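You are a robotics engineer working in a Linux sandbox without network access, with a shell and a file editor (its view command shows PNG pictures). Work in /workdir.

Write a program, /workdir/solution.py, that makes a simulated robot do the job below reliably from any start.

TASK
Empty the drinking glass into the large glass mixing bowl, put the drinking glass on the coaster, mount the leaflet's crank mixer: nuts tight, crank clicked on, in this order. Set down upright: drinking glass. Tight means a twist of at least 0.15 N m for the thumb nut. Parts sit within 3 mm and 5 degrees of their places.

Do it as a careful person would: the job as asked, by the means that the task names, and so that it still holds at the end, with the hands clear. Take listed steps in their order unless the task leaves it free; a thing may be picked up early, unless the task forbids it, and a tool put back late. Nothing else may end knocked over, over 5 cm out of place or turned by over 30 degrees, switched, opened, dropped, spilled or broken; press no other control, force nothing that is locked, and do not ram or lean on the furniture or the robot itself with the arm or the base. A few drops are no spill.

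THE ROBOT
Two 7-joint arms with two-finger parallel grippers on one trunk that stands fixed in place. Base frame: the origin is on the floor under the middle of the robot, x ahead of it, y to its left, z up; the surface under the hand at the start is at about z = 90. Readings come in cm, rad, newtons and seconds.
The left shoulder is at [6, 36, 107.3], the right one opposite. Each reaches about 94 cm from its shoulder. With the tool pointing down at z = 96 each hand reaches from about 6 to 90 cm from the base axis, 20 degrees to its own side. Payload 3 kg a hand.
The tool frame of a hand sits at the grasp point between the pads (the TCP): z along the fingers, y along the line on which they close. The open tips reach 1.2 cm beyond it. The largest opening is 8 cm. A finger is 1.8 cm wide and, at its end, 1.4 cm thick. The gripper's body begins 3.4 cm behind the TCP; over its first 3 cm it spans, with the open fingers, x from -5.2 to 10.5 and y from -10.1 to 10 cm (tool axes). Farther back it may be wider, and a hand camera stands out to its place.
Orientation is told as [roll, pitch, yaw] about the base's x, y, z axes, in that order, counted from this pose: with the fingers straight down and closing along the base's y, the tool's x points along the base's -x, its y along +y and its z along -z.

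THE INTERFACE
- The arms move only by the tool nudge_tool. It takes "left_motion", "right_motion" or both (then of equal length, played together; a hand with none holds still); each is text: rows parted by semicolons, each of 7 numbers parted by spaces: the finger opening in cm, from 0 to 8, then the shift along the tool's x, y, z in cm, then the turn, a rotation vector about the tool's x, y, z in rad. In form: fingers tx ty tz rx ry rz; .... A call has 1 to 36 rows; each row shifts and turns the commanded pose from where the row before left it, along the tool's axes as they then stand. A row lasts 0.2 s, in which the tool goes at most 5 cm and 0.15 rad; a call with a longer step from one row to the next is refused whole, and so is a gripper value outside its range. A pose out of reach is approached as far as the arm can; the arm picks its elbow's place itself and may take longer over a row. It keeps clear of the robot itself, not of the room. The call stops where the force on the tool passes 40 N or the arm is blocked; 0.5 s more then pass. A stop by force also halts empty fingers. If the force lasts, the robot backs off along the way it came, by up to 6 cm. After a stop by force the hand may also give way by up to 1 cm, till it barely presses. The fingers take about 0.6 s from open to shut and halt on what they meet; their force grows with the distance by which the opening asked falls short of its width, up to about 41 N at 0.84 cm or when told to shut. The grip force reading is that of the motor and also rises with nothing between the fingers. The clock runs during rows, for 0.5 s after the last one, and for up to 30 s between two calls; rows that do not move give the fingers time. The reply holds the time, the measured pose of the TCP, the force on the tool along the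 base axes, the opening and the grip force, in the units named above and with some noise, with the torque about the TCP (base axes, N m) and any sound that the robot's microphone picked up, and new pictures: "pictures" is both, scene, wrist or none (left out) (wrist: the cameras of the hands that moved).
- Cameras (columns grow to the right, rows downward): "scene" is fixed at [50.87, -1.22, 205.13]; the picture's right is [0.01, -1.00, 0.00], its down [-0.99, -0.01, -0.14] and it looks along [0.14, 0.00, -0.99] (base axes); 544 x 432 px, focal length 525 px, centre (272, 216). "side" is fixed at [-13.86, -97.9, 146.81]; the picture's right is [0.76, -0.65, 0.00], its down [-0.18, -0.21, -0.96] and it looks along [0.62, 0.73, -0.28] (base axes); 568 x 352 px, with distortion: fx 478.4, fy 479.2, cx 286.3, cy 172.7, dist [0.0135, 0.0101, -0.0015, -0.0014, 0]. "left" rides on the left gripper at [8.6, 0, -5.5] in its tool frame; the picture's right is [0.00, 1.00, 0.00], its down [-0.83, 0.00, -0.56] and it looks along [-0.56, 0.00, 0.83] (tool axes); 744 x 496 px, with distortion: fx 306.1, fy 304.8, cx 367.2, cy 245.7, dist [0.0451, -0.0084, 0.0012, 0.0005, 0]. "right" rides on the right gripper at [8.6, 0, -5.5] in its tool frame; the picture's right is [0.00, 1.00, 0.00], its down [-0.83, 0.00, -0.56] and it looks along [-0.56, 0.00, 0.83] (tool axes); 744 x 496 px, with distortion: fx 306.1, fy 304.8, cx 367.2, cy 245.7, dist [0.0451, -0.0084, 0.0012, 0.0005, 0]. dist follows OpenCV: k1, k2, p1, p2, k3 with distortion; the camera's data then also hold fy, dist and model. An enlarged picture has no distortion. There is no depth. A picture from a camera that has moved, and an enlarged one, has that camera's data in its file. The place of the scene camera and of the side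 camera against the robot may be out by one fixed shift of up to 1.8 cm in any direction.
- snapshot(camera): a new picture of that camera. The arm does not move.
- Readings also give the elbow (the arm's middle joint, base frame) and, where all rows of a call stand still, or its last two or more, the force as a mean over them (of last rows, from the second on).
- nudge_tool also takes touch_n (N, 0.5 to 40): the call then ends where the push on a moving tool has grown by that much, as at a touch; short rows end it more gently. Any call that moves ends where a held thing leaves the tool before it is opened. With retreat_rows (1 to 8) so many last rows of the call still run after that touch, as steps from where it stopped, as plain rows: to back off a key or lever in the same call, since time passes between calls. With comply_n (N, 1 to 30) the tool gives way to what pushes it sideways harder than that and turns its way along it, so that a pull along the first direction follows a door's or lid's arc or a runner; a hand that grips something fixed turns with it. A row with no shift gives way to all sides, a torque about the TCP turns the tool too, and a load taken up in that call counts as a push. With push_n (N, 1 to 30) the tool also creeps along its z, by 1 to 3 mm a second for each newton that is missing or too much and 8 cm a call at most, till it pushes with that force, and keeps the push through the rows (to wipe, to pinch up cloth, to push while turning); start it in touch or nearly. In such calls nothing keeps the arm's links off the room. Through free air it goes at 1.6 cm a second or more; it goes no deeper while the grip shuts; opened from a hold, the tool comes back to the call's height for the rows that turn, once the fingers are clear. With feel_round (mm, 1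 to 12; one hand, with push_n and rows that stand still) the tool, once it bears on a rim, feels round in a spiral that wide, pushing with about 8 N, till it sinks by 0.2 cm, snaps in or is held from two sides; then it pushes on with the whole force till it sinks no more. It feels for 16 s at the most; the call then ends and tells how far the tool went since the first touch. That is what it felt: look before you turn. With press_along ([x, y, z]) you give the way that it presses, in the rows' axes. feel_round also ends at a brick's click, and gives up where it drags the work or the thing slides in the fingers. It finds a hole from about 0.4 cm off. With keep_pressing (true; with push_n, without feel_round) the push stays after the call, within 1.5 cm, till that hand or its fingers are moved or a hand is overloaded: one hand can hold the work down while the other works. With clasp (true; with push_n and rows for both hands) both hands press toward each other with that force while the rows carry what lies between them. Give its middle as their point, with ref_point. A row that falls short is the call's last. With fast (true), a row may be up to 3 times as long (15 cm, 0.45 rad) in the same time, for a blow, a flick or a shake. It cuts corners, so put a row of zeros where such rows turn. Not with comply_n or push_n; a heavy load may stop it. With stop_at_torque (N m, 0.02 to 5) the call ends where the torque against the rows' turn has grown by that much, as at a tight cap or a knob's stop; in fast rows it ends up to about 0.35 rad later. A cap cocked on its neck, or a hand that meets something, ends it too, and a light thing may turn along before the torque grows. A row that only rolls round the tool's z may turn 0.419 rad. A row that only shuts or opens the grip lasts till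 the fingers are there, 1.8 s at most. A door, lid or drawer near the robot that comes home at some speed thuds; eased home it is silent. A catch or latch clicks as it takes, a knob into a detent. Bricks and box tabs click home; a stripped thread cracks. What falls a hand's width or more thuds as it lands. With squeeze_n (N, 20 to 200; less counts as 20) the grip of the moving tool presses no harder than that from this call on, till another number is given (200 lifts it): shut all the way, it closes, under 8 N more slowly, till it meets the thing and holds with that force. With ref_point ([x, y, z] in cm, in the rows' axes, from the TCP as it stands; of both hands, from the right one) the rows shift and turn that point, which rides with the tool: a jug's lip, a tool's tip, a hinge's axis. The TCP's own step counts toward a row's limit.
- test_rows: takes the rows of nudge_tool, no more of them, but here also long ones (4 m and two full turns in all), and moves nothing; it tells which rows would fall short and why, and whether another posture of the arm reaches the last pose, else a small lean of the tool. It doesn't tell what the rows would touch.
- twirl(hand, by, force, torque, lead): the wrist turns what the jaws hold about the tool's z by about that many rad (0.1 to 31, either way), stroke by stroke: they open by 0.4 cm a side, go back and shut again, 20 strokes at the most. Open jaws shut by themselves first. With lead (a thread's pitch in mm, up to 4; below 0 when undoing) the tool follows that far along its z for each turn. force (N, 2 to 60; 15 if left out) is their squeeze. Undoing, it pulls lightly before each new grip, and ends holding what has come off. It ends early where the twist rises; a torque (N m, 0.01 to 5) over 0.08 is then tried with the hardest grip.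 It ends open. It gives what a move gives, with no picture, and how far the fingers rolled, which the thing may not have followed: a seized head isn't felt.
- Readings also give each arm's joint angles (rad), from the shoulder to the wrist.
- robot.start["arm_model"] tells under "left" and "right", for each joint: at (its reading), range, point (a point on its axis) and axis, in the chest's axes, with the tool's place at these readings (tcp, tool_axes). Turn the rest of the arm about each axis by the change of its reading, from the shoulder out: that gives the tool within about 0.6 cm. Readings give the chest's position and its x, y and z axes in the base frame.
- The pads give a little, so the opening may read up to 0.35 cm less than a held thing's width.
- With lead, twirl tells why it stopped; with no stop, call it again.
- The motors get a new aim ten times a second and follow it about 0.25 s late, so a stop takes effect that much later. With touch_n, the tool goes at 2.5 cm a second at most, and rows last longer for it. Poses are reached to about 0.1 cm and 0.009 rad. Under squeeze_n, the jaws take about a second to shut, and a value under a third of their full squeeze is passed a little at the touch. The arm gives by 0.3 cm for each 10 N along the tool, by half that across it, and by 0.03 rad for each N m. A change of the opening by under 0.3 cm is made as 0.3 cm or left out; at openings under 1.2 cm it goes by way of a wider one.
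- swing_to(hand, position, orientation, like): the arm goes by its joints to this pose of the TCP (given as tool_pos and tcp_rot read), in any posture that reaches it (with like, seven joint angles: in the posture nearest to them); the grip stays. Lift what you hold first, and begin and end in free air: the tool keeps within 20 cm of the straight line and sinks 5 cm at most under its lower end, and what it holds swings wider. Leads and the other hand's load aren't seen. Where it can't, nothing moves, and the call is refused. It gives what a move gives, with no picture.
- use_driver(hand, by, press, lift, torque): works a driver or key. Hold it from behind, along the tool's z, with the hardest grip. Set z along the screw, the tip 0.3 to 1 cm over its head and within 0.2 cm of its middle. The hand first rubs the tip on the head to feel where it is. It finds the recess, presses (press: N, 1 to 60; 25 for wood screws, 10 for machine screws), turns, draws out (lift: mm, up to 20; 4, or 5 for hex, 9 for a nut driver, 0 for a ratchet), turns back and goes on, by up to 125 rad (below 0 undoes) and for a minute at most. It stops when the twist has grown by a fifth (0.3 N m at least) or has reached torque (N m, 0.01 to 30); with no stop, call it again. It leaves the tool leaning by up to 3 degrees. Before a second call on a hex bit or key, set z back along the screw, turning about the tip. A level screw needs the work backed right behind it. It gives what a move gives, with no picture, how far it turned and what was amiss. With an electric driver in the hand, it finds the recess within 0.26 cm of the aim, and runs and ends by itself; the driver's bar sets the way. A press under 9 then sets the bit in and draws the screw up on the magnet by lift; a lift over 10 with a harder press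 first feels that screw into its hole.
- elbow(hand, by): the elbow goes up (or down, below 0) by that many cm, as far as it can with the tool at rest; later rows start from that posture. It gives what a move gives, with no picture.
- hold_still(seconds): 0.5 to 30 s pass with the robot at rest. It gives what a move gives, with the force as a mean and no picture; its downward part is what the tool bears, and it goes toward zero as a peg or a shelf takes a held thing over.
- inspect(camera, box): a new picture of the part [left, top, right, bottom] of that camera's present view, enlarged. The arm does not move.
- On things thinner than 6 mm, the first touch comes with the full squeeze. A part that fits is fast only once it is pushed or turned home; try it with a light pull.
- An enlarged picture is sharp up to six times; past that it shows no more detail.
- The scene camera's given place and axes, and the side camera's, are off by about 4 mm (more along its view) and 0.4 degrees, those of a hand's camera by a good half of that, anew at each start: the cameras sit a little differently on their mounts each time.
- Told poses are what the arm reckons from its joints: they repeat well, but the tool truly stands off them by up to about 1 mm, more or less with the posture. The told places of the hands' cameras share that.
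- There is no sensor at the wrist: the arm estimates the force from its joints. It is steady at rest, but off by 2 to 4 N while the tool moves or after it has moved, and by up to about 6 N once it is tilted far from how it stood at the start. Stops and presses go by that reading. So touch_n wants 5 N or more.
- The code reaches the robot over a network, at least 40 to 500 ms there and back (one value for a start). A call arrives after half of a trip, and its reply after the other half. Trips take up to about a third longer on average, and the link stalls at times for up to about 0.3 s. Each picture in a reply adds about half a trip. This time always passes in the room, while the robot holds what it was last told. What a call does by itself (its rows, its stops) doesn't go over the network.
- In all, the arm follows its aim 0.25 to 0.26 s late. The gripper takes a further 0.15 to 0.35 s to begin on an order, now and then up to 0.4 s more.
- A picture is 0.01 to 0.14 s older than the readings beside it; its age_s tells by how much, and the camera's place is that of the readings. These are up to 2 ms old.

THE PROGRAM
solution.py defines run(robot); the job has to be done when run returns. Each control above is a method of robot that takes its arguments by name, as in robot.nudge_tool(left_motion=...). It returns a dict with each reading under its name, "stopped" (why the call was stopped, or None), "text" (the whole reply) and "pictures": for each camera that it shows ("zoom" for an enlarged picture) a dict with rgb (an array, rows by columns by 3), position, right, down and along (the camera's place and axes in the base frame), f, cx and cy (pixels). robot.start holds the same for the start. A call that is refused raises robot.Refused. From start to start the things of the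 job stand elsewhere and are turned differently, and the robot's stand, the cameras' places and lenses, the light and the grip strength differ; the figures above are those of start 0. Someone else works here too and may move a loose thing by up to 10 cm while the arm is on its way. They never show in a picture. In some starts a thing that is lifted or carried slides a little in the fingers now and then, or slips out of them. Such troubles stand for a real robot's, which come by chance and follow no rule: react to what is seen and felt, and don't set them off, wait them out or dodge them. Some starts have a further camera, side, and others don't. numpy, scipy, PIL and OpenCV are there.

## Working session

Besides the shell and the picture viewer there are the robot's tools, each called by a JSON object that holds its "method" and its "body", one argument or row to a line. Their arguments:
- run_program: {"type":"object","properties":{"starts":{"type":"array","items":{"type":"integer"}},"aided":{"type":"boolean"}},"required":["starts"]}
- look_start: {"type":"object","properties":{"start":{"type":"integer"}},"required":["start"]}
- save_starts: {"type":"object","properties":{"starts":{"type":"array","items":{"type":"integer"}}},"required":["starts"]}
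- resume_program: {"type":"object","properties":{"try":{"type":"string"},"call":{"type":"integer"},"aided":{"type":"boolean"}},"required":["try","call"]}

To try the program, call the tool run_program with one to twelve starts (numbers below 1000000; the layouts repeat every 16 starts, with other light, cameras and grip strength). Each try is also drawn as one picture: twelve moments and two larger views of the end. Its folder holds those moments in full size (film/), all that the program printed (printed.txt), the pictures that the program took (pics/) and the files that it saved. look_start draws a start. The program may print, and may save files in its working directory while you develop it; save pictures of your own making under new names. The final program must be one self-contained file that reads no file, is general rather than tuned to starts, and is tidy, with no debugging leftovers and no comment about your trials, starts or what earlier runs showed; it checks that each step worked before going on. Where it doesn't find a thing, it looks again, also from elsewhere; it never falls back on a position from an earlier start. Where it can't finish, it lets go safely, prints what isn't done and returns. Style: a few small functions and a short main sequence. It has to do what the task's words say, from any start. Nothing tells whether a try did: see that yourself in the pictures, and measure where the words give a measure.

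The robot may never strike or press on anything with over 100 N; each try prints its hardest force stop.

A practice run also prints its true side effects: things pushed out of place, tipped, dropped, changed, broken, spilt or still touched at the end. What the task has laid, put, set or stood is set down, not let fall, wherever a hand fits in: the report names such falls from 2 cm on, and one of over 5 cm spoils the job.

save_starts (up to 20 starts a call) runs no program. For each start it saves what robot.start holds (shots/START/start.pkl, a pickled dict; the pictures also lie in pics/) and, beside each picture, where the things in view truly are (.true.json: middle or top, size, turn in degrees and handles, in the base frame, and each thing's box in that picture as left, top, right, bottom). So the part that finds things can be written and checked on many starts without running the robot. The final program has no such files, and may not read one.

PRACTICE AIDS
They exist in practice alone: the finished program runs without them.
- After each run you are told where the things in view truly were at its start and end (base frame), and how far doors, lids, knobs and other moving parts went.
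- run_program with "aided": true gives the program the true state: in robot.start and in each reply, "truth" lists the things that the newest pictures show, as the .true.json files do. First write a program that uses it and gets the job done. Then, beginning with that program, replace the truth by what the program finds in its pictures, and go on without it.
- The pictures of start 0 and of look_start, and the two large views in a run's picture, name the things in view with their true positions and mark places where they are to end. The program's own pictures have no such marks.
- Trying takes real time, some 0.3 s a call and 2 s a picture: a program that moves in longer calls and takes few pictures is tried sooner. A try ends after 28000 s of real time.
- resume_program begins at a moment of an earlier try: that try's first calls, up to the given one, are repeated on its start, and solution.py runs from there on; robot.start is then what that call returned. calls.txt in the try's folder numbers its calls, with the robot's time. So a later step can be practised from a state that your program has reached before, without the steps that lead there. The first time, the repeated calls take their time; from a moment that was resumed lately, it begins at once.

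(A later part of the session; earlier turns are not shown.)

```bash
cd /workdir && cat src/f_plan.py
```

```text
# ---------------------------------------------------------------- planning

# What a grasp is good for; each does for the ones before it as well.
SHOVE, CARRY, MOUNT = range(3)
# pose: of the tool in the part's frame. aside: how far to the side the hand comes down before it slides in.
Grasp = namedtuple('Grasp', 'pose width opening cost use aside')
# poses: those that a part may take in the frame of the base. depth: how far above them it hovers first.
Seat = namedtuple('Seat', 'base poses depth')
# way: to a hover near the part. entry: from there to the grasp. push: a shift to make instead of taking the part.
Plan = namedtuple('Plan', 'arm grasp way entry push', defaults=[None])
ALL_ROUND = range(0, 360, 15)
REACH = 80.5


def either_side(middle, *offsets):
    return sorted({sign * middle + side * offset for offset in (0, *offsets) for sign in (1, -1) for side in (1, -1)})


def grasps(use, point, width, spins, leans, skews=(0,), backs=(0,), cost=0.0, spare=1.6, aside=0.0):
    """Ways to close on a point of a part. The hand is spun about the part's z, skewed about x,
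    leans about its line of closing (degrees) and stands back along its fingers."""
    spins, skews, leans = [[(turn(axis, radians(angle)), abs(angle)) for angle in angles]
                           for axis, angles in ((Z, spins), (X, skews), (Y, leans))]
    centre, tips = shift(*point), [turn(Y, pi) @ shift(z=-back) for back in backs]
    return [Grasp(centre @ spun @ skewed @ leaning @ tip, width, min(width + spare, 8),
                  cost + min(skew, abs(skew - 90)) / 60 + (tip[2, 3] - backs[0]) / 2 + (use == MOUNT) * lean / 100, use, aside)
            for (spun, _), (skewed, skew), (leaning, lean), tip in product(spins, skews, leans, tips)]


@lru_cache
def grasps_of(kind):
    level, across = [angle + 90 for angle in either_side(90, 10, 20)], either_side(90, *range(7, 57, 7))
    if kind == 'glass':
        sets = [grasps(MOUNT, (0, 0, 8.0), 7.8, ALL_ROUND, (0, 6, 12), aside=side) for side in (3.1, -3.1)]
    elif kind == 'bridge':
        sets = [grasps(MOUNT, (x, 0, 0), 4.8, (0, 180), either_side(0, 20), cost=abs(x) / 8, spare=2.2) for x in (0, 5, -5)]
    elif kind == 'gearbox':
        sets = [grasps(MOUNT, (0, 0, 2.1), 4, (0, 180), either_side(0, 15), spare=2),
                grasps(MOUNT, (0, 0, 4.7), 1, ALL_ROUND, either_side(0, 20), cost=0.5)]
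    elif kind == 'nut':
        sets = [grasps(MOUNT, (0, 0, 1.45), 2.65, range(0, 360, 10), [0], spare=1.3),
                grasps(MOUNT, (0, 0, 1.1), 2.65, ALL_ROUND, either_side(20, 10), backs=[0.6], cost=0.3, spare=1.3)]
    elif kind == 'crank':
        sets = [grasps(MOUNT, (0, 0, 1.5), 2.2, (0, 180), [0]),
                grasps(CARRY, (5.6, 0, 3.6), 2.35, either_side(90, 10, 20), either_side(75, 8, 16, 24, 32), backs=(0.3, 0.6)),
                *[grasps(CARRY, point, width, (90, -90), across, (80, 90, 100), (0.3, 0.6), 0.3)
                  for point, width in (((2.9, 0, 0.55), 1.1), ((0, 0, 0.95), 1.9), ((5.6, 0, 2.3), 4.6))]]
    else:
        sets = [*[grasps(MOUNT, (0, 0, z), 1.4, ALL_ROUND, either_side(lean), backs=[0.3 * (lean > 0)])
                  for lean, z in ((0, 1.95), (10, 1.8), (20, 1.85), (40, 1.8), (55, 1.7), (65, 1.65), (72, 1.6))],
                grasps(CARRY, (0, 0, 0.1), 3.7, level, across, either_side(0, 10, 20), (0.2, 0.7), 0.1, spare=1.3),
                grasps(CARRY, (0, 0, 1.5), 1.4, level, across, either_side(0, 12), [0.6], 0.5),
                grasps(CARRY, (0, 0, -2.65), 0.5, level, either_side(90, 7, 14), either_side(0, 12), [0.6], 0.4, spare=2),
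                grasps(CARRY, (0, 0, -0.5), 1.8, (0, 180), across, range(69, 112, 7), [2.0], 0.7, spare=1.4),
                grasps(CARRY, (0, 0, -7.2), 2.7, level, across, either_side(0, 9), (0.3, 0.7), 0.6, spare=2),
                grasps(SHOVE, (0, 0, -7), 2.7, level, across, either_side(36, 9, 18), (0.3, 0.7), spare=2.8)]
    return sum(sets, [])


class Room:
    """Points on all that is in the way, and the test of moves against them."""

    def __init__(self, things, clutter, clutter_height):
        self.points = np.vstack([*[np.c_[clutter, np.full(len(clutter), TABLE + z)] for z in np.linspace(2, clutter_height, 3)],
                                 *[apply(thing.pose, thing.shape.cloud) for thing in things]])
        self.tree = cKDTree(self.points)
        self.ceiling = 2 + max(apply(thing.pose, thing.shape.corners)[:, 2].max() for thing in things if thing.kind != 'leaflet')

    def gap(self, shape, pose):
        corners = apply(pose, shape.corners)
        low, high = corners.min(0), corners.max(0)
        if low[2] < TABLE:
            return -1
        near = self.points[self.tree.query_ball_point((low + high) / 2, norm(high - low) / 2 + 1)]
        return shape.distance(apply(inv(pose), near[near[:, 2] > low[2] - 2]), min(1.5, low[2] - TABLE))

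    def hand_gap(self, tool, opening):
        return self.gap(PALM, tool) if self.gap(fingers(opening), tool) > 0.14 else -1

    def arm_gap(self, arm, joints):
        tool, pivots, _ = arm.forward(joints)
        balls = np.r_[[apply(tool, -21 * Z)], np.linspace(pivots[5], pivots[3], 6)]
        return np.minimum(self.tree.query(balls)[0], balls[:, 2] - TABLE).min() - 6.5

    def trace(self, arm, joints, way, opening, load=None, least=0.25):
        """The joint angles at the end of a way of tool poses, or None if it is blocked or out of reach.

        load: the shape of what is held and its pose in the hand."""
        legs = [between(*pair, 1.8, 0.12) for pair in zip(way, way[1:])]
        for pose in [pose for leg in legs for pose in leg[::-3][::-1]]:
            joints = arm.solve(pose, joints)
            if joints is None or joints[5] < 0.2 or self.arm_gap(arm, joints) < 0:
                return None
        for pose in sum(legs, [])[::-1]:
            if self.hand_gap(pose, opening) < least or load and self.gap(load[0], pose @ load[1]) < 0.1:
                return None
        return joints

    def raised(self, arm, tool, load=None):
        """The pose above tool at which the hand and its load pass over everything, drawn in to be in reach."""
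        corners = np.vstack([PALM.corners, 1.5 * Z, *([apply(load[1], load[0].corners)] if load else [])])
        tool = shift(z=max(0, self.ceiling - apply(tool, corners)[:, 2].min())) @ tool
        inward = unit((arm.pivots[0] - place(tool)) * [1, 1, 0])
        return shift(*inward * max(0, arm.stretch(tool) - 79) * 1.15) @ tool

    def route(self, arm, joints, start, end, opening, load=None, least=0.25):
        """A way from one tool pose to another, over the top if they are far apart, and the joint angles then, or None."""
        if norm(place(end) - place(start)) < 4 and norm(rotvec(end, start)) < 0.3:
            if (reached := self.trace(arm, joints, [start, end], opening, load, least)) is not None:
                return [end], reached
        first, last = self.raised(arm, start, load), self.raised(arm, end, load)
        middle = (place(first) + place(last) + place(arm.park)) / 3 * [1, 1, 0] + Z * max(first[2, 3], last[2, 3])
        for yaw in (None, 0, pi / 2, -pi / 2):
            via = [] if yaw is None else [self.raised(arm, tool_pose(middle, yaw), load)]
            way = [start, first, *via, last, end]
            if (reached := self.trace(arm, joints, way, opening, load, least)) is not None:
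                return way[1:], reached


def entries(tool, part_pose, grasp):
    """Ways by which the open hand may come to a grasp, as shifts of the tool."""
    along = tool[:3, 2]
    if grasp.aside:
        aside = np.cross(tool[:3, 1], -part_pose[:3, 2]) * grasp.aside
        return [[aside + 5 * Z, aside]]
    ways = [[-5 * along], [-3 * along], [-10 * along]]
    if abs(tool[2, 1]) < 0.2 and along[2] > -0.95:
        ways += [[4 * Z], [(0.5 * Z - 7 * unit(along * [1, 1, 0])), 0.5 * Z]]
    return ways


def plan_entry(room, arm, part, grasp, least):
    """The way to a hover near the part, the way on to the grasp and the joint angles there, or None."""
    tool = part.pose @ grasp.pose
    for steps in entries(tool, part.pose, grasp):
        entry = [shift(*step) @ tool for step in steps] + [tool]
        if room.hand_gap(entry[0], grasp.opening) > least and arm.stretch(entry[0]) < REACH:
            route = room.route(arm, arm.joints, arm.pose, entry[0], grasp.opening, None, least)
            if route and (joints := room.trace(arm, route[1], entry, grasp.opening, None, least)) is not None:
                return route[0], entry, joints


def plan_lift(room, arm, joints, tool, part, grip, width, least):
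    """The way up with a part, if need be first sideways, and the joint angles then, or None."""
    slides = [[1.3 * Z, (reach * cos(angle), reach * sin(angle), 1.3)] for reach in (3, 6, 10, 14) for angle in radians(ALL_ROUND)]
    for steps in [[10.5 * Z if part.hangs else 2.5 * Z], *slides]:
        lift = [shift(*step) @ tool for step in steps]
        if min(room.hand_gap(lift[-1], width), room.gap(part.shape, lift[-1] @ grip) + least - 0.1) > least:
            lift.append(room.raised(arm, lift[-1], (part.shape, grip)))
            if (reached := room.trace(arm, joints, [lift[0], *lift], width, (part.shape, grip), least)) is not None:
                return lift, reached


def release_opening(grasp):
    return min(grasp.width + 1, 8)


def plan_delivery(room, arm, joints, lead, shape, grip, grasp, seats, suits=None):
    """The seat, the part's pose on it and the way to a hover over that from the end of the way lead, or None."""
    opening, start, ranked = release_opening(grasp), lead[-1], []
    for seat in seats:
        for pose in seat.poses:
            tool = seat.base.pose @ pose @ inv(grip)
            way = [shift(z=seat.depth) @ tool, tool, *[shift(*step) @ tool for step in entries(tool, tool @ grip, grasp)[0][::-1]]]
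            if max(map(arm.stretch, way)) < REACH and (gap := room.hand_gap(tool, opening)) > 0.3:
                ranked.append((norm(rotvec(tool, start)) / 3 - gap, seat, pose, way))
    for _, seat, pose, way in sorted(ranked, key=lambda choice: choice[0])[:14]:
        route = room.route(arm, joints, start, way[0], grasp.width, (shape, grip))
        if route and room.trace(arm, route[1], way, opening) is not None and arm.reaches([*lead, *route[0], *way]):
            if not suits or suits(arm, grip, seat.base.pose @ pose):
                return seat, pose, route[0]


def open_grasps(arms, part, use, failed):
    """The arms and grasps for a part that are in reach, clear of the table and unlike the failed ones, handiest first."""
    choices = [grasp for grasp in grasps_of(part.kind) if grasp.use >= use]
    tools = part.pose @ np.array([grasp.pose for grasp in choices])
    usable = (tools[:, 2, 2] < -0.3) & ((tools[:, 2, :3] @ PALM.corners.T).min(1) + tools[:, 2, 3] > TABLE + 0.3)
    for tool in failed:
        usable &= norm((tools - tool) @ np.diag([6, 6, 6, 1]), axis=(1, 2)) > 2.5
    efforts = [grasp.cost for grasp in choices] + tools[:, 2, 2] + 0.1 * tools[:, 0, 0] + abs(tools[:, 2, 1])
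    ranked = []
    for arm in arms:
        stretch = norm(tools[:, :3, 3] - 21 * tools[:, :3, 2] - arm.pivots[0], axis=1)
        ranked += [(efforts[i] + max(0, stretch[i] - 60) / 40, arm, choices[i])
                   for i in np.flatnonzero(usable & (stretch < REACH))]
    return [(arm, grasp) for _, arm, grasp in sorted(ranked, key=lambda choice: choice[0])]


def plan_move(room, choices, part, seats, suits=None, margins=(1.0, 0.6, 0.3)):
    """The first of the choices of arm and grasp that takes a part to one of the seats, with most room, or None."""
    gaps = {}
    for least in margins:
        tries = 0
        for arm, grasp in choices:
            if id(grasp) not in gaps:
                gaps[id(grasp)] = room.hand_gap(part.pose @ grasp.pose, grasp.opening)
            if gaps[id(grasp)] < least or (tries := tries + 1) > 10 and tries % 5:
                continue
            if entry := plan_entry(room, arm, part, grasp, least):
                grip = inv(grasp.pose)
                lift = plan_lift(room, arm, entry[2], entry[1][-1], part, grip, grasp.width, least)
                if lift and plan_delivery(room, arm, lift[1], entry[0] + entry[1] + lift[0], part.shape, grip, grasp, seats, suits):
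                    return Plan(arm, grasp, *entry[:2])
            if tries > 80:
                break


def plan_shove(room, choices, part):
    """A plan that pushes a lying beater out into the open with the hand loosely round it, or None."""
    tall = cKDTree(room.points[room.points[:, 2] > TABLE + 7, :2])
    for least, (arm, grasp) in product((0.8, 0.3), choices):
        tool = part.pose @ grasp.pose
        if room.hand_gap(tool, grasp.opening) > least and (entry := plan_entry(room, arm, part, grasp, least)):
            pushes = [part.pose[:3, 1] * length + 0.1 * Z for length in (7, -7, 5, -5)]
            for push in sorted(pushes, key=lambda push: -tall.query((place(tool) + push)[:2])[0])[:2]:
                if room.trace(arm, entry[2], [tool, shift(*push) @ tool], grasp.opening, None, least) is not None:
                    return Plan(arm, grasp, *entry[:2], push)


def plan_pour(room, arm, grip, bowl):
    """The way to the bowl and the tool poses that tip the glass over it, away from the camera, or None."""
    load, tilts = (SHAPES['glass'], grip), np.arange(0, 109, 4)
    lip = shift(-4.06, 0, -10.8) @ turn(Z, -heading(-grip[0]))
    inward = unit((arm.pivots[0] - bowl.at) * [1, 1, 0])
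    for rise, draw, swing in product((0, 1.5, 3, 4.5), (0, 2.5, 5), radians([-60, -45, -75, -30, -90, 60, 45, 75])):
        way = [shift(*bowl.at + inward * (draw + np.interp(tilt, (0, 30), (6, 0)))
                     + Z * np.interp(tilt, (0, 65), (23.5, 15 + rise))) @ turn(Z, heading(inward) + swing)
               @ turn(Y, radians(tilt)) @ lip @ inv(grip) for tilt in tilts]
        if room.hand_gap(way[-1], 8) > 1 and (route := room.route(arm, arm.joints, arm.pose, way[0], 8, load)):
            if room.trace(arm, route[1], way, 8, load, 1) is not None:
                return route[0], way
```

```bash
cd /workdir && cat src/g_job.py
```

```text
# ---------------------------------------------------------------- looking, taking and putting

# Where a hand looks the table over from: x, y on its own side, z and pitch.
LOOKOUTS = [(52, 34, 128, 0.3), (68, 30, 124, 0.15), (68, 8, 122, 0), (50, 8, 128, 0.3)]
# For each part: what it goes on, its poses there and how far above them it is clear of that.
MOUNTS = {
    'glass': ('coaster', [all_ways(shift(z=0.6), 24)], 2),
    'bridge': ('bowl', [all_ways(turn(Z, pi / 2) @ shift(z=11.35), 2)], 3),
    'beater': ('bridge', [[shift(x) @ spin for spin in all_ways(shift(), 24)] for x in (HOLE, -HOLE)], 10.6),
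    'gearbox': ('bridge', [all_ways(shift(z=0.68), 2)], 3.2),
    'nut': ('gearbox', [[shift(x) @ spin for spin in all_ways(shift(z=1), 24)] for x in (STUD, -STUD)], 2.2),
    'crank': ('gearbox', [all_ways(shift(z=4.1), 2)], 1.7),
}
# A held part may be as it was, have sagged or have turned: the support that each needs more, and the doubt.
SLIDES = [(0, [0.03] * 3 + [0.003] * 3), (0.02, [0.04, 0.04, 0.6] + [0.003] * 3), (0.06, [0.4] * 3 + [0.12] * 3)]
# How high the unknown things are taken to be: on the safe side first, then as low as they usually are.
CLUTTER_HEIGHTS = (6.5, 5.2)


class Cell:
    """The arms and what is known of the table. failed: tool poses of grasps that did not work."""

    def __init__(self, robot):
        self.robot, self.arms = robot, [Arm(robot, side) for side in ('left', 'right')]
        self.things, self.failed, self.surveys = [], [], 0
        self.clutter, self.clutter_height, self.places = None, CLUTTER_HEIGHTS[0], None
        self.table = Thing('coaster', shift(z=TABLE))

    def all(self, kind, loose=False):
        found = [thing for thing in self.things if thing.kind == kind and not (loose and thing.base)]
        if not found:
            raise Trouble(f'the {kind} is not to be seen')
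        return found

    def holder(self):
        return next((arm for arm in self.arms if arm.held), None)

    def others(self, *but):
        return [thing for thing in self.things if thing not in (*but, *[arm.held for arm in self.arms])]

    def screens(self, *but):
        return [(thing.shape, thing.pose) for thing in self.others(*but) if thing.kind != 'glass']

    def room(self, *but):
        return Room(self.others(*but), self.clutter, self.clutter_height)

    def relocate(self, thing, pose):
        for rider in [other for other in self.things if other.base is thing]:
            self.relocate(rider, pose @ inv(thing.pose) @ rider.pose)
        thing.pose = pose

    def route(self, arm, goal):
        """A way to a pose high over the table, or None."""
        route = self.things and self.room().route(arm, arm.joints, arm.pose, goal, round(arm.width, 1), arm.load, -2)
        way = route[0] if route else [shift(z=max(0, 122 - arm.pose[2, 3])) @ arm.pose, goal]
        return way if arm.reaches(way) else None

    def make_way(self, arm=None):
        """Parks the arms but this one and one that steadies something."""
        for other in self.arms:
            if other is not arm and not other.exit and norm(place(other.pose) - place(other.park)) > 2:
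                if way := self.route(other, other.park):
                    other.go(*way)
                if not other.held and (not way or abs(other.joints - HOME).max() > 0.8):
                    other.swing_home()

    def survey(self):
        """Looks the table over, each time from other places, and finds anew what is not where it was."""
        views, back, yaw = [], (0, 8, 3)[self.surveys % 3], (0, 0.4, -0.4)[self.surveys % 3]
        for arm in self.arms:
            self.make_way(arm)
            shots = []
            if not arm.held and arm.opening < 8:
                arm.set_fingers(8)
            for x, y, z, pitch in LOOKOUTS:
                if way := self.route(arm, tool_pose((x - back, y * arm.sign, z), yaw * arm.sign, 0 if arm.held else pitch)):
                    arm.go(*way)
                shots.append((arm.snapshot(), arm.pose))
            if not self.surveys:
                arm.calibrate(shots)
            views += [arm.view(*shot) for shot in shots]
        self.surveys += 1
        lost = [thing for thing in self.others() if not thing.base and not self.finds_again(thing, views)]
        known = [thing for thing in self.things if thing not in lost]
        self.things = find_things(views, known)
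        for old, new in product(lost, self.things[len(known):]):
            for rider in [thing for thing in known if thing.base is old and old.kind == new.kind]:
                rider.base = new
                self.relocate(rider, shift(*new.at - old.at) @ rider.pose)
        self.clutter, self.places = find_clutter(views, self.others())

    def finds_again(self, thing, views):
        screens = screens_of(self.others(thing))
        pose, score = thing.refit(best_views(views, thing.middle, 4, []) or views, doubt_of(thing), screens)
        return score > needed(thing.kind) and thing.distance(pose) < 0.8

    def look(self, arm):
        """A view from the arm's camera. The hold on its load is measured in it."""
        picture = arm.snapshot()
        if part := arm.held:
            views, screens, axes = [arm.view(picture, arm.pose, False)], self.screens(), shift(*place(arm.pose))
            finds = [(*part.refit(views, doubt, screens, axes), cost) for cost, doubt in SLIDES]
            if max(score for _, score, _ in finds) < 0.4:
                guesses = [shift(z=-sag) @ arm.pose @ turn(axis, angle) @ arm.grip
                           for sag, axis, angle in product((0, 1), (X, Y, Z), (-0.6, -0.3, 0.3, 0.6))]
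                finds += [(*part.refit(views, SLIDES[2][1], screens, axes, guess), 0.17) for guess in guesses]
            pose, score, cost = max(finds, key=lambda find: find[1] - find[2])
            if score - cost < 0.25 or arm.width < 0.2:
                raise Trouble(f'the {part.kind} has slipped in the hand')
            part.pose, arm.grip = pose, inv(arm.pose) @ pose
        return arm.view(picture, arm.pose)

    def measure(self, thing, views):
        """Sets a thing's pose from near views. Tells how far that is from the one known before."""
        pose, score = thing.refit(views, doubt_of(thing), self.screens(thing))
        aslant = thing.kind == 'bowl' and views[-1].camera[2, 2] > -0.97
        if score < (0.12 if aslant else 0.27) or aslant and thing.distance(pose) > 1.2:
            raise Trouble(f'the {thing.kind} is not where it was')
        moved = thing.distance(pose)
        if not aslant:
            self.relocate(thing, pose)
        return moved

    def overview(self):
        """Measures the bowl from straight above, where its rim shows truly, and returns that view."""
        bowl = self.all('bowl')[0]
        free = sorted([arm for arm in self.arms if not arm.held], key=lambda arm: -arm.sign * bowl.at[1])
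        for arm, yaw in product(free, (0, 0.6, 1.2, 1.6)):
            tool = tool_pose((0, 0, 0), yaw * arm.sign, 0.6)
            tool = shift(*bowl.at + 36 * Z - apply(tool, (8.6, 0, -5.5))) @ tool
            if arm.stretch(tool) < 78:
                self.make_way(arm)
                if way := self.route(arm, tool):
                    arm.set_fingers(8)
                    arm.go(*way)
                    view = self.look(arm)
                    self.measure(bowl, [view])
                    return view
        raise Trouble('the bowl is out of reach')

    def seats(self, kind):
        """The seats for a kind of part that are still free."""
        base, sites, depth = MOUNTS[kind]
        base = self.all(base)[0]
        taken = [thing.at for thing in self.things if thing.kind == kind and thing.base]
        return [Seat(base, poses, depth) for poses in sites if all(norm(place(base.pose @ poses[0]) - at) > 2 for at in taken)]

    def stops(self, part):
        """The seats for a part, then places on the table to take it anew, each with the test that it leads on."""
        room, stops = self.room(part), [(self.seats(part.kind), None)]
        rests = {'beater': [turn(Y, 1.48)], 'crank': [shift(), part.pose]}.get(part.kind, [shift()])
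        spots = {tuple(min(self.places, key=lambda spot: norm(spot - (44, y)))) for y in (0, 18, -18)}
        for rest in rests:
            points = apply(rest, part.shape.corners)
            rest = shift(*-(points.min(0) + points.max(0))[:2] / 2, -points[:, 2].min()) @ rest

            def leads_on(arm, grip, pose, seats=stops[-1][0], use=MOUNT if len(stops) == 1 else CARRY, known={}):
                if (key := (use, pose.tobytes())) not in known:
                    staged = Thing(part.kind, pose)
                    known[key] = plan_move(room, open_grasps(self.arms, staged, use, []), staged, seats, None, [1.0])
                return known[key]
            stops.append(([Seat(self.table, [shift(*spot) @ pose for pose in all_ways(rest, 12)], 2) for spot in spots], leads_on))
        return stops

    def plan(self, parts, suits=None):
        """A part, and a plan that takes it to its seat, or else to a stop on the way, or else pushes it free."""
        self.make_way()
        for self.clutter_height, level, part in product(CLUTTER_HEIGHTS, range(3), parts):
            room, stops = self.room(part), self.stops(part)
            if level < len(stops):
                choices = open_grasps(self.arms, part, CARRY if level else MOUNT, self.failed)
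                plan = plan_move(room, choices, part, stops[level][0], stops[level][1] or suits)
            else:
                plan = part.kind == 'beater' and plan_shove(room, open_grasps(self.arms, part, SHOVE, self.failed), part)
            if plan:
                return part, plan
        raise Trouble(f'no hand can get at the {parts[0].kind}')

    def reach_for(self, part, choices):
        """Brings an open hand round a part of the mixer, by the first arm and grasp that will do, and returns the arm."""
        room = self.room(*[thing for thing in self.things if thing.base and thing.kind != 'glass'])
        for arm, grasp in choices:
            self.make_way(arm)
            if (entry := plan_entry(room, arm, part, grasp, 0.3)) and arm.reaches(entry[0] + entry[1]):
                self.approach(room, part, Plan(arm, grasp, *entry[:2]))
                return arm
        raise Trouble(f'no hand can get at the {part.kind}')

    def approach(self, room, part, plan):
        """Brings the open hand round a part, minding the part on the way."""
        arm, grasp = plan.arm, plan.grasp
        self.failed.append(plan.entry[-1])
        arm.set_fingers(grasp.opening)
        arm.go(*plan.way)
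        views = [self.look(arm)]
        self.measure(part, views)
        entry = [shift(*place(pose) - place(plan.entry[-1])) @ part.pose @ grasp.pose for pose in plan.entry]
        if room.trace(arm, arm.joints, [arm.pose, *entry], grasp.opening, None, 0.1) is None:
            raise Trouble(f'the way to the {part.kind} is blocked')
        arm.go(entry[0])
        arm.grasp, arm.exit = grasp, entry[-2::-1]
        if arm.feel(*entry[1:]) > 0.6:
            raise Trouble(f'the hand met something on its way to the {part.kind}')
        self.measure(part, [*views, self.look(arm)])
        arm.feel(part.pose @ grasp.pose)
        self.failed.pop()

    def close(self, arm, part):
        """Shuts the hand on a part and measures the part as the fingers have lined it up."""
        arm.set_fingers(0)
        off_middle = apply(inv(arm.pose) @ part.pose, place(arm.grasp.pose))[1]
        self.relocate(part, shift(*-off_middle * arm.pose[:3, 1]) @ part.pose)
        self.failed.append(arm.pose)
        if arm.width < 0.2 or abs(arm.width - arm.grasp.width) > 0.8 or self.measure(part, [self.look(arm)]) > 1.6:
            raise Trouble(f'the fingers have no good hold on the {part.kind}')
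        self.failed.pop()

    def take(self, part, plan):
        arm = plan.arm
        self.approach(self.room(part), part, plan)
        if plan.push is not None:
            arm.feel(shift(*plan.push) @ arm.pose)
            arm.exit = [shift(*plan.push) @ pose for pose in arm.exit]
            raise Trouble(f'the {part.kind} had to be pushed free')
        self.close(arm, part)
        arm.held, arm.grip = part, inv(arm.pose) @ part.pose
        for least in (1.0, 0.6, 0.3, 0):
            if lift := plan_lift(self.room(), arm, arm.joints, arm.pose, part, arm.grip, round(arm.width, 1), least):
                break
        else:
            self.failed.append(arm.pose)
            raise Trouble(f'there is no way to lift the {part.kind}')
        arm.exit = []
        arm.go(*lift[0], step=2.5)
        self.look(arm)
        return arm

    def align(self, arm, seat, pose, height, asides=()):
        """Brings the load to a height over its seat, by what the camera shows of both."""
        def hover():
            return shift(z=height) @ seat.base.pose @ pose @ inv(arm.grip)
        views, room = [], self.room()
        for aside in asides:
            tool = shift(*unit(hover()[:3, 1] * [1, 1, 0]) * aside) @ hover()
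            if room.trace(arm, arm.joints, [arm.pose, tool], round(arm.width, 1), arm.load) is not None:
                arm.go(tool)
                views.append(self.look(arm))
        for _ in range(4):
            arm.go(hover())
            views.append(self.look(arm))
            if seat.base is not self.table:
                self.measure(seat.base, views)
            if arm.held.distance(hover() @ arm.grip) < 0.4:
                return
        raise Trouble(f'the {arm.held.kind} does not come into line')

    def sink(self, arm, tool, top, bottom, step):
        """Goes down between two heights over a tool pose, first by short steps that steer it onto the plumb line."""
        return all(arm.feel(shift(z=z) @ tool, step=step) < 0.3 for z in (top - 0.2, top - 0.5, top - 0.8, bottom))

    def lower(self, arm, seat, pose, offset):
        """Lowers the load onto its seat, offset along the tool's x and y. Tells whether it went all the way."""
        part, staged, height = arm.held, seat.base is self.table, seat.depth
        self.align(arm, seat, pose, height, (3.5, -3.5) * (not staged and part.kind in ('gearbox', 'nut', 'crank')))
        if height > 5:
            if not self.sink(arm, seat.base.pose @ pose @ inv(arm.grip), height, 2.4, 0.4):
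                return False
            self.align(arm, seat, pose, height := 2.4)
        goal = seat.base.pose @ pose
        self.sink(arm, goal @ inv(arm.grip) @ shift(*offset), height, -0.3, 0.12)
        self.look(arm)
        return abs(apply(part.pose, part.shape.corners) - apply(goal, part.shape.corners))[:, 2].max() < (1 if staged else 0.45)

    def release(self, arm, part):
        arm.held, arm.exit = None, []
        arm.set_fingers(release_opening(arm.grasp))
        arm.go(*[shift(*step) @ arm.pose for step in entries(arm.pose, part.pose, arm.grasp)[0][::-1]], step=2)

    def put(self, arm):
        """Puts the load on its seat, or else at a stop on the way. Tells whether it is seated."""
        self.make_way(arm)
        part, stops = arm.held, self.stops(arm.held)[arm.grasp.use < MOUNT:]
        for seats, suits in stops + [(seats, None) for seats, suits in stops if suits]:
            if delivery := plan_delivery(self.room(), arm, arm.joints, [arm.pose], part.shape, arm.grip, arm.grasp, seats, suits):
                break
        else:
            self.set_down(arm)
            raise Trouble(f'there is no way to carry the {part.kind} on')
        seat, pose, way = delivery
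        arm.go(*way)
        for offset in ((0, 0), (0.13, 0), (-0.13, 0), (0, 0.13), (0, -0.13)):
            if self.lower(arm, seat, pose, offset):
                break
            arm.go(shift(z=seat.depth + (seat.base.pose @ pose)[2, 3] - part.at[2]) @ arm.pose, step=1)
        else:
            raise Trouble(f'the {part.kind} does not go home')
        if part.kind == 'crank' and seat.base is not self.table:
            pose = shift(z=-0.7) @ pose
            self.click(arm)
        self.release(arm, part)
        part.pose = seat.base.pose @ pose
        if self.measure(part, [self.look(arm)]) < 0.9 and seat.base is not self.table:
            part.base = seat.base
        return bool(part.base)

    def click(self, arm):
        for push in (15, 30):
            if 'snap' in arm.send(np.zeros((8, 6)), push_n=push)['text']:
                return
        raise Trouble('the crank does not click on')

    def set_down(self, arm):
        """Lowers the load onto a bare place as the hand holds it, till it touches, and lets go."""
        part, spot = arm.held, min(self.places, key=lambda spot: norm(spot - (44, 18 * arm.sign)))
        arm.move(shift(z=max(0, 120 - arm.pose[2, 3])) @ arm.pose)
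        arm.go(shift(*spot - part.middle[:2]) @ arm.pose)
        arm.feel(shift(z=TABLE + 1 - arm.pose[2, 3]) @ arm.pose, step=0.4)
        self.release(arm, part)

    def let_go(self):
        """Frees the hands from what they are round, and from a load that has slipped out of place."""
        reply = self.robot.hold_still(seconds=1)
        for arm in self.arms:
            arm.read(reply)
            if arm.held and arm.width < 0.2:
                self.things.remove(arm.held)
                arm.held = None
            if way := arm.exit:
                arm.held, arm.exit = None, []
                arm.set_fingers(arm.grasp.opening)
                arm.move(*way, step=1)
        if arm := self.holder():
            try:
                self.look(arm)
            except Trouble:
                self.set_down(arm)
```

```bash
cd /workdir && cat src/h_main.py dev/hooks.py dev/build.py
```

```text
# ---------------------------------------------------------------- the job

def pour(cell):
    bowl, glasses = cell.all('bowl')[0], cell.all('glass')
    arm = cell.holder() or cell.take(*cell.plan(glasses, lambda arm, grip, _: plan_pour(cell.room(*glasses), arm, grip, bowl)))
    cell.make_way(arm)
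    if not (plan := plan_pour(cell.room(), arm, arm.grip, bowl)):
        raise Trouble('there is no room to pour')
    arm.go(*plan[0], step=2.5)
    cell.measure(bowl, [cell.look(arm)])
    arm.go(*plan[1], step=1, angle=0.036)
    cell.robot.hold_still(seconds=3)
    arm.go(*plan[1][::-1])


def mount(cell, kind):
    if kind == 'bridge':
        cell.overview()
    for _ in range(5):
        if cell.put(cell.holder() or cell.take(*cell.plan(cell.all(kind, loose=True)))):
            return
    raise Trouble(f'the {kind} does not stay in its place')


def from_above(arms, part):
    return [(arm, grasp) for arm, grasp in open_grasps(arms, part, MOUNT, []) if grasp.pose[2, 2] < -0.999]


def stroke(arm, sink, step, torque):
    """Grips the nut with the wrist wound back and turns it on. Tells whether the twist rose to torque."""
    arm.send([np.zeros(6)] + [(0, 0, 0, 0, 0, -0.4)] * int((arm.joints[6] - arm.limits[6, 0] - 0.1) / 0.4))
    arm.set_fingers(0)
    if abs(arm.width - arm.grasp.width) > 0.5:
        raise Trouble('the fingers have no good hold on the nut')
    stopped = arm.send([(0, 0, sink, 0, 0, 0)] + [(0, 0, 0, 0, 0, step)] * 12, stop_at_torque=torque)['stopped']
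    arm.set_fingers(arm.grasp.opening)
    return 'torque' in (stopped or '')


def screw(cell):
    """One hand steadies the far end of the bridge while the other runs a nut down and tightens it."""
    gearbox, nut = cell.all('gearbox')[0], next(nut for nut in cell.all('nut') if nut.base and not nut.tight)
    end = np.sign(apply(inv(gearbox.pose), nut.at)[0])
    helper, arm = sorted(cell.arms, key=lambda arm: arm.sign * (nut.at - gearbox.at)[1])
    cell.reach_for(gearbox, product([helper], grasps(CARRY, (-7.5 * end, 0, -0.3), 4.8, [90 - 90 * end], (-25, -20, -32))))
    cell.close(helper, gearbox)
    cell.reach_for(nut, from_above([arm], nut))
    for _ in range(14):
        sink = np.clip(apply(inv(gearbox.pose), nut.at)[2] - 0.4, 0, 0.076)
        nut.pose = shift(z=-sink) @ nut.pose
        if tight := stroke(arm, sink, 0.4, 0.2) and stroke(arm, 0, 0.1, 0.22):
            break
    views = [cell.look(arm)]
    cell.release(arm, nut)
    views.append(cell.look(arm))
    cell.release(helper, gearbox)
    cell.measure(gearbox, views)
    nut.pose, _ = nut.refit(views, [0.05, 0.05, 0.5] + [0.003] * 3, cell.screens(nut))
    nut.tight = tight and apply(inv(gearbox.pose), nut.at)[2] < 0.8
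    if not nut.tight:
        raise Trouble('the nut does not get tight')


def centre(cell):
    """Moves the mixer back to the middle of the bowl, should it have shifted."""
    bowl, gearbox = cell.all('bowl')[0], cell.all('gearbox')[0]
    for _ in range(4):
        cell.measure(gearbox, [cell.overview()])
        askew = heading(gearbox.pose[:3, 0]) % pi - pi / 2
        goal = shift(*bowl.at[:2], gearbox.at[2]) @ turn(Z, -askew) @ shift(*-gearbox.at) @ gearbox.pose
        if norm(place(goal) - gearbox.at) < 0.17 and abs(askew) < 0.04:
            return
        change = goal @ inv(gearbox.pose)
        arm = cell.reach_for(gearbox, from_above(cell.arms, gearbox))
        cell.close(arm, gearbox)
        arm.feel(change @ arm.pose, step=0.1)
        cell.relocate(gearbox, change @ gearbox.pose)
        cell.release(arm, gearbox)
    raise Trouble('the mixer does not stay in the middle of the bowl')


STEPS = [('empty the glass into the bowl', pour), ('put the glass on the coaster', mount, 'glass'),
         ('set the bridge on the bowl', mount, 'bridge'), *[('hang a beater in the bridge', mount, 'beater')] * 2,
         ('put the gearbox on', mount, 'gearbox'), *[('put a nut on', mount, 'nut'), ('tighten a nut', screw)] * 2,
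         ('centre the mixer', centre), ('click the crank on', mount, 'crank')]


def attempt(cell, step, *details):
    """Does a step and tells whether it worked. After a mishap it looks everything over and tries anew."""
    for tries in range(6):
        try:
            if tries:
                cell.let_go()
            if tries or not cell.things:
                cell.survey()
            step(cell, *details)
            return True
        except (Trouble, cell.robot.Refused) as trouble:
            print(trouble)
    return False


def withdraw(cell):
    cell.let_go()
    if arm := cell.holder():
        cell.set_down(arm)
    cell.make_way()


def run(robot):
    cell = Cell(robot)
    for done, (_, *step) in enumerate(STEPS):
        if not attempt(cell, *step):
            print('Not done:', '; '.join(name for name, *_ in STEPS[done:]))
            break
    attempt(cell, withdraw)


# ================================================================ development hooks
import base64, pickle, time, traceback
np.set_printoptions(precision=2, suppress=True, linewidth=200)
_log = open('log.txt', 'w')
_S = dict(calls=0, truth=[], clock=0, pic=0, t0=time.time())
def log(*a):
    print(f"[{_S['calls']}]", *a, file=_log, flush=True)
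class Proxy:
    def __init__(s, r): s.r, s.start, s.Refused = r, r.start, r.Refused
    def __getattr__(s, name):
        def call(**k):
            rep = getattr(s.r, name)(**k); _S['calls'] += 1
            if isinstance(rep, dict):
                if name == 'snapshot': _S['truth'] = rep.get('truth') or []; _S['pic'] = _S['calls']
                _S['clock'] = rep.get('clock', _S['clock'])
                extra = [l.replace('the force on the tool changed by as much as was asked', 'TOUCH')[:100] for l in rep.get('text', '').split('\n') if l.startswith(('stopped', 'heard', 'fingers rolled')) or 'short' in l]
                if name == 'test_rows':
                    if extra: log('    test', rep['text'][:150])
                    return rep
                if name == 'swing_to': log('    swing', k['hand'])
                if 'stop_at_torque' in k: extra.append(rep[('left' if 'left_motion' in k else 'right') + '_moment'])
                side = k.get('hand') or ('left' if 'left_motion' in k else 'right')
                if name == 'twirl' or extra or 'push_n' in k or (_VERBOSE and name == 'nudge_tool'):
                    log('   ', name, side, {a: b for a, b in k.items() if a in ('touch_n', 'push_n')}, rep.get(side + '_tool_pos'), 'F', rep.get(side + '_ft_force'), 'op', rep.get(side + '_opening'), extra)
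            return rep
        return call
_NAMES = {'bowl': ['large glass mixing bowl'], 'bridge': ['mixer bridge'], 'glass': ['drinking glass'], 'nut': ['thumb nut']}
_MID = {'glass': (0, 0, 5.4), 'bowl': (0, 0, 5.15), 'coaster': (0, 0, .3), 'bridge': (0, 0, .3), 'beater': (0, 0, -3.8), 'gearbox': (0, 0, 2.35), 'nut': (0, 0, .8), 'crank': (2.85, 0, 2.3)}
def _err(th):
    if th.kind not in _MID: return ''
    c = apply(th.pose, _MID[th.kind])
    T = [t for t in _S['truth'] if t['name'] in _NAMES.get(th.kind, [th.kind]) and 'centre' in t]
    tilt = np.degrees(np.arccos(min(1, th.pose[2, 2])))
    txt = f"at {c} yaw {np.degrees(heading(th.pose[:3, 0])):.1f} tilt {tilt:.1f}"
    if T:
        t = min(T, key=lambda t: norm(c - t['centre'])); txt += f" ERR {c - t['centre']} true yaw {t.get('yaw')} tilt {t.get('tilt')}"
    return txt
def _overlay(view, th, tag):
    im = (np.exp(view.image) - 16).clip(0, 255).astype(np.uint8)[:, :, ::-1].copy()
    m = match_edges(th.shape, th.pose, view, .06)
    for u, r in zip(view.project(m[:, :3]), m):
        ok = r[7] * np.exp(-.5 * (r[6] / .08) ** 2) > .4
        cv2.circle(im, tuple((u * 16).astype(int)), 18, (0, 255, 0) if ok else (255, 0, 255), -1, cv2.LINE_AA, 4)
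    cv2.putText(im, f"{_S['pic']} {tag} {th.kind}", (8, 24), 0, .8, (0, 255, 255), 2)
    cv2.imwrite(f"ov_{_S['pic']:03d}_{tag}_{th.kind.replace(' ', '')}.jpg", im)
_refit = Thing.refit
def _refit2(s, views, *a, **k):
    r = _refit(s, views, *a, **k); _S['scores'] = _S.get('scores', []) + [round(float(r[1]), 2)]; _S['views'] = views; _S['tried'] = Thing(s.kind, r[0]); return r
Thing.refit = _refit2
def _wrap(cls, name, before=None, after=None):
    f = getattr(cls, name)
    def g(s, *a, **k):
        if before: before(s, *a)
        try: r = f(s, *a, **k)
        except Trouble as e:
            if not getattr(e, 'seen', 0):
                e.seen = 1; log('TROUBLE in', name, e, _S.get('scores'))
                if name in ('look', 'measure'): _overlay(_S['views'][-1], _S['tried'], 'fail')
            raise
        if after: after(s, r, *a)
        return r
    setattr(cls, name, g)
def _clear(*a): _S['scores'] = []
_stroke = stroke
def stroke(arm, *a):
    r = _stroke(arm, *a); log('   stroke', a, r, 'q7 %.2f' % arm.joints[6]); return r
def _after_look(c, r, arm):
    if arm.held:
        log('  held', arm.held.kind, _S['scores'][:3], max(_S['scores']), 'slid %.2f' % arm.held.distance(arm.pose @ _S['grip']), 'w', arm.width, _err(arm.held)); _overlay(_S['views'][-1], arm.held, 'held')
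def _before_look(c, arm): _clear(); _S['grip'] = arm.grip
_wrap(Cell, 'look', _before_look, _after_look)
_wrap(Cell, 'measure', _clear, lambda c, r, th, views, *a: (log('  meas', th.kind, _S['scores'], f'n{len(views)} moved {r:.2f}', _err(th)), _overlay(views[-1], th, 'meas')))
_wrap(Cell, 'survey', None, lambda c, r, *a: log('survey', ' '.join(f'{t.kind}:{t.score:.2f}@{t.at[:2].round(0)}' for t in c.things)))
def _tdesc(T): return f"{place(T)} lean {np.degrees(np.arccos(-T[2,2])):.0f} yaw {np.degrees(heading(-T[:3,0])):.0f}"
_wrap(Cell, 'approach', lambda c, room, part, p: log('approach', part.kind, p.arm.side, 'w', p.grasp.width, 'use', p.grasp.use, _tdesc(p.entry[-1]), p.push), lambda c, r, room, part, p: log('  at', _tdesc(p.arm.pose), 'q', p.arm.joints))
_wrap(Cell, 'close', None, lambda c, r, arm, part: log('  closed', arm.width, arm.reply[arm.side + '_finger_force']))
_wrap(Cell, 'take')
_wrap(Cell, 'lower', lambda c, arm, seat, pose, *a: log('lower', arm.held.kind, 'on', 'table' if seat.base is c.table else seat.base.kind, _tdesc(seat.base.pose @ pose @ inv(arm.grip))),
      lambda c, r, arm, seat, pose, *a: log('  lowered', r, 'off', arm.held.at - place(seat.base.pose @ pose), 'dist %.2f' % arm.held.distance(seat.base.pose @ pose), 'q', arm.joints))
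_wrap(Cell, 'put', None, lambda c, r, *a: log('put ->', r))
def _dump(cell, k):
    ix = lambda t: None if t is None else cell.things.index(t)
    st = dict(step=k, calls=_S['calls'], things=[{**t.__dict__, 'shape': None, 'base': ix(t.base)} for t in cell.things],
              cell={a: b for a, b in cell.__dict__.items() if a not in ('robot', 'arms', 'things', 'table')},
              arms=[{**a.__dict__, 'robot': None, 'reply': None, 'held': ix(a.held), 'grasp': a.grasp and tuple(a.grasp)} for a in cell.arms])
    pickle.dump(st, open(f'state_{k:02d}.pkl', 'wb'))
def _restore(robot, st):
    cell = Cell.__new__(Cell); cell.__dict__.update(st['cell']); cell.robot = robot; cell.table = Thing('coaster', shift(z=TABLE))
    cell.things = [Thing(d['kind'], d['pose']) for d in st['things']]
    for t, d in zip(cell.things, st['things']): t.__dict__.update({**d, 'shape': t.shape, 'base': None if d['base'] is None else cell.things[d['base']]})
    cell.arms = []
    for d in st['arms']:
        a = Arm.__new__(Arm); a.__dict__.update(d); a.robot = robot; a.held = None if d['held'] is None else cell.things[d['held']]; a.grasp = d['grasp'] and Grasp(*d['grasp']); cell.arms.append(a)
    _S['calls'] = st['calls']
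    return cell
_attempt = attempt
_wrap(Cell, 'let_go', lambda c: log('LETGO'))
_wrap(Cell, 'set_down', lambda *a: log('SETDOWN'))
_wrap(Cell, 'plan', lambda *a: _S.update(tp=time.process_time()), lambda *a: log('planned in %.0f s' % (time.process_time() - _S['tp'])))
_wrap(Arm, 'go')
_print = print
def print(*a, **k):
    if 'file' not in k: log('PRINT', *a)
    _print(*a, **k)
def attempt(cell, step, *details):
    k = _S['step'] = _S.get('step', -1) + 1
    _dump(cell, k); log('==== step', k, step.__name__, *details, 'clock', _S['clock'], 'real %.0f' % (time.time() - _S['t0']))
    if k >= _LAST: raise SystemExit
    return _attempt(cell, step, *details)
_run = run
def run(robot):
    robot = Proxy(robot)
    try:
        if _RESUME:
            st = pickle.loads(base64.b64decode(_RESUME)); cell = _restore(robot, st); _S['step'] = st['step'] - 1
            del STEPS[:st['step']]; Cell.__new__ = lambda *a: cell; Cell.__init__ = lambda *a: None
            _run(robot)
        else: _run(robot)
    except SystemExit: pass
    except Exception: log(traceback.format_exc()); _print(traceback.format_exc()[-150:])
    log('end clock', _S['clock'], 'real %.0f' % (time.time() - _S['t0']))
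import sys, glob, base64, pickle, argparse
a = argparse.ArgumentParser(); a.add_argument('--resume'); a.add_argument('--last', type=int, default=99); a.add_argument('--final', action='store_true'); a.add_argument('-v', action='store_true'); a = a.parse_args()
src = ''.join(open(f).read() for f in sorted(glob.glob('/workdir/src/[a-z]_*.py')))
if not a.final:
    st = open(a.resume, 'rb').read() if a.resume else b''
    if st: print('resume at call', pickle.loads(st)['calls'])
    src += f"\n_RESUME = {base64.b64encode(st)!r}\n_LAST = {a.last}\n_VERBOSE = {a.v}\n" + open('/workdir/dev/hooks.py').read()
compile(src, 'solution.py', 'exec')
open('/workdir/solution.py', 'w').write(src)
```

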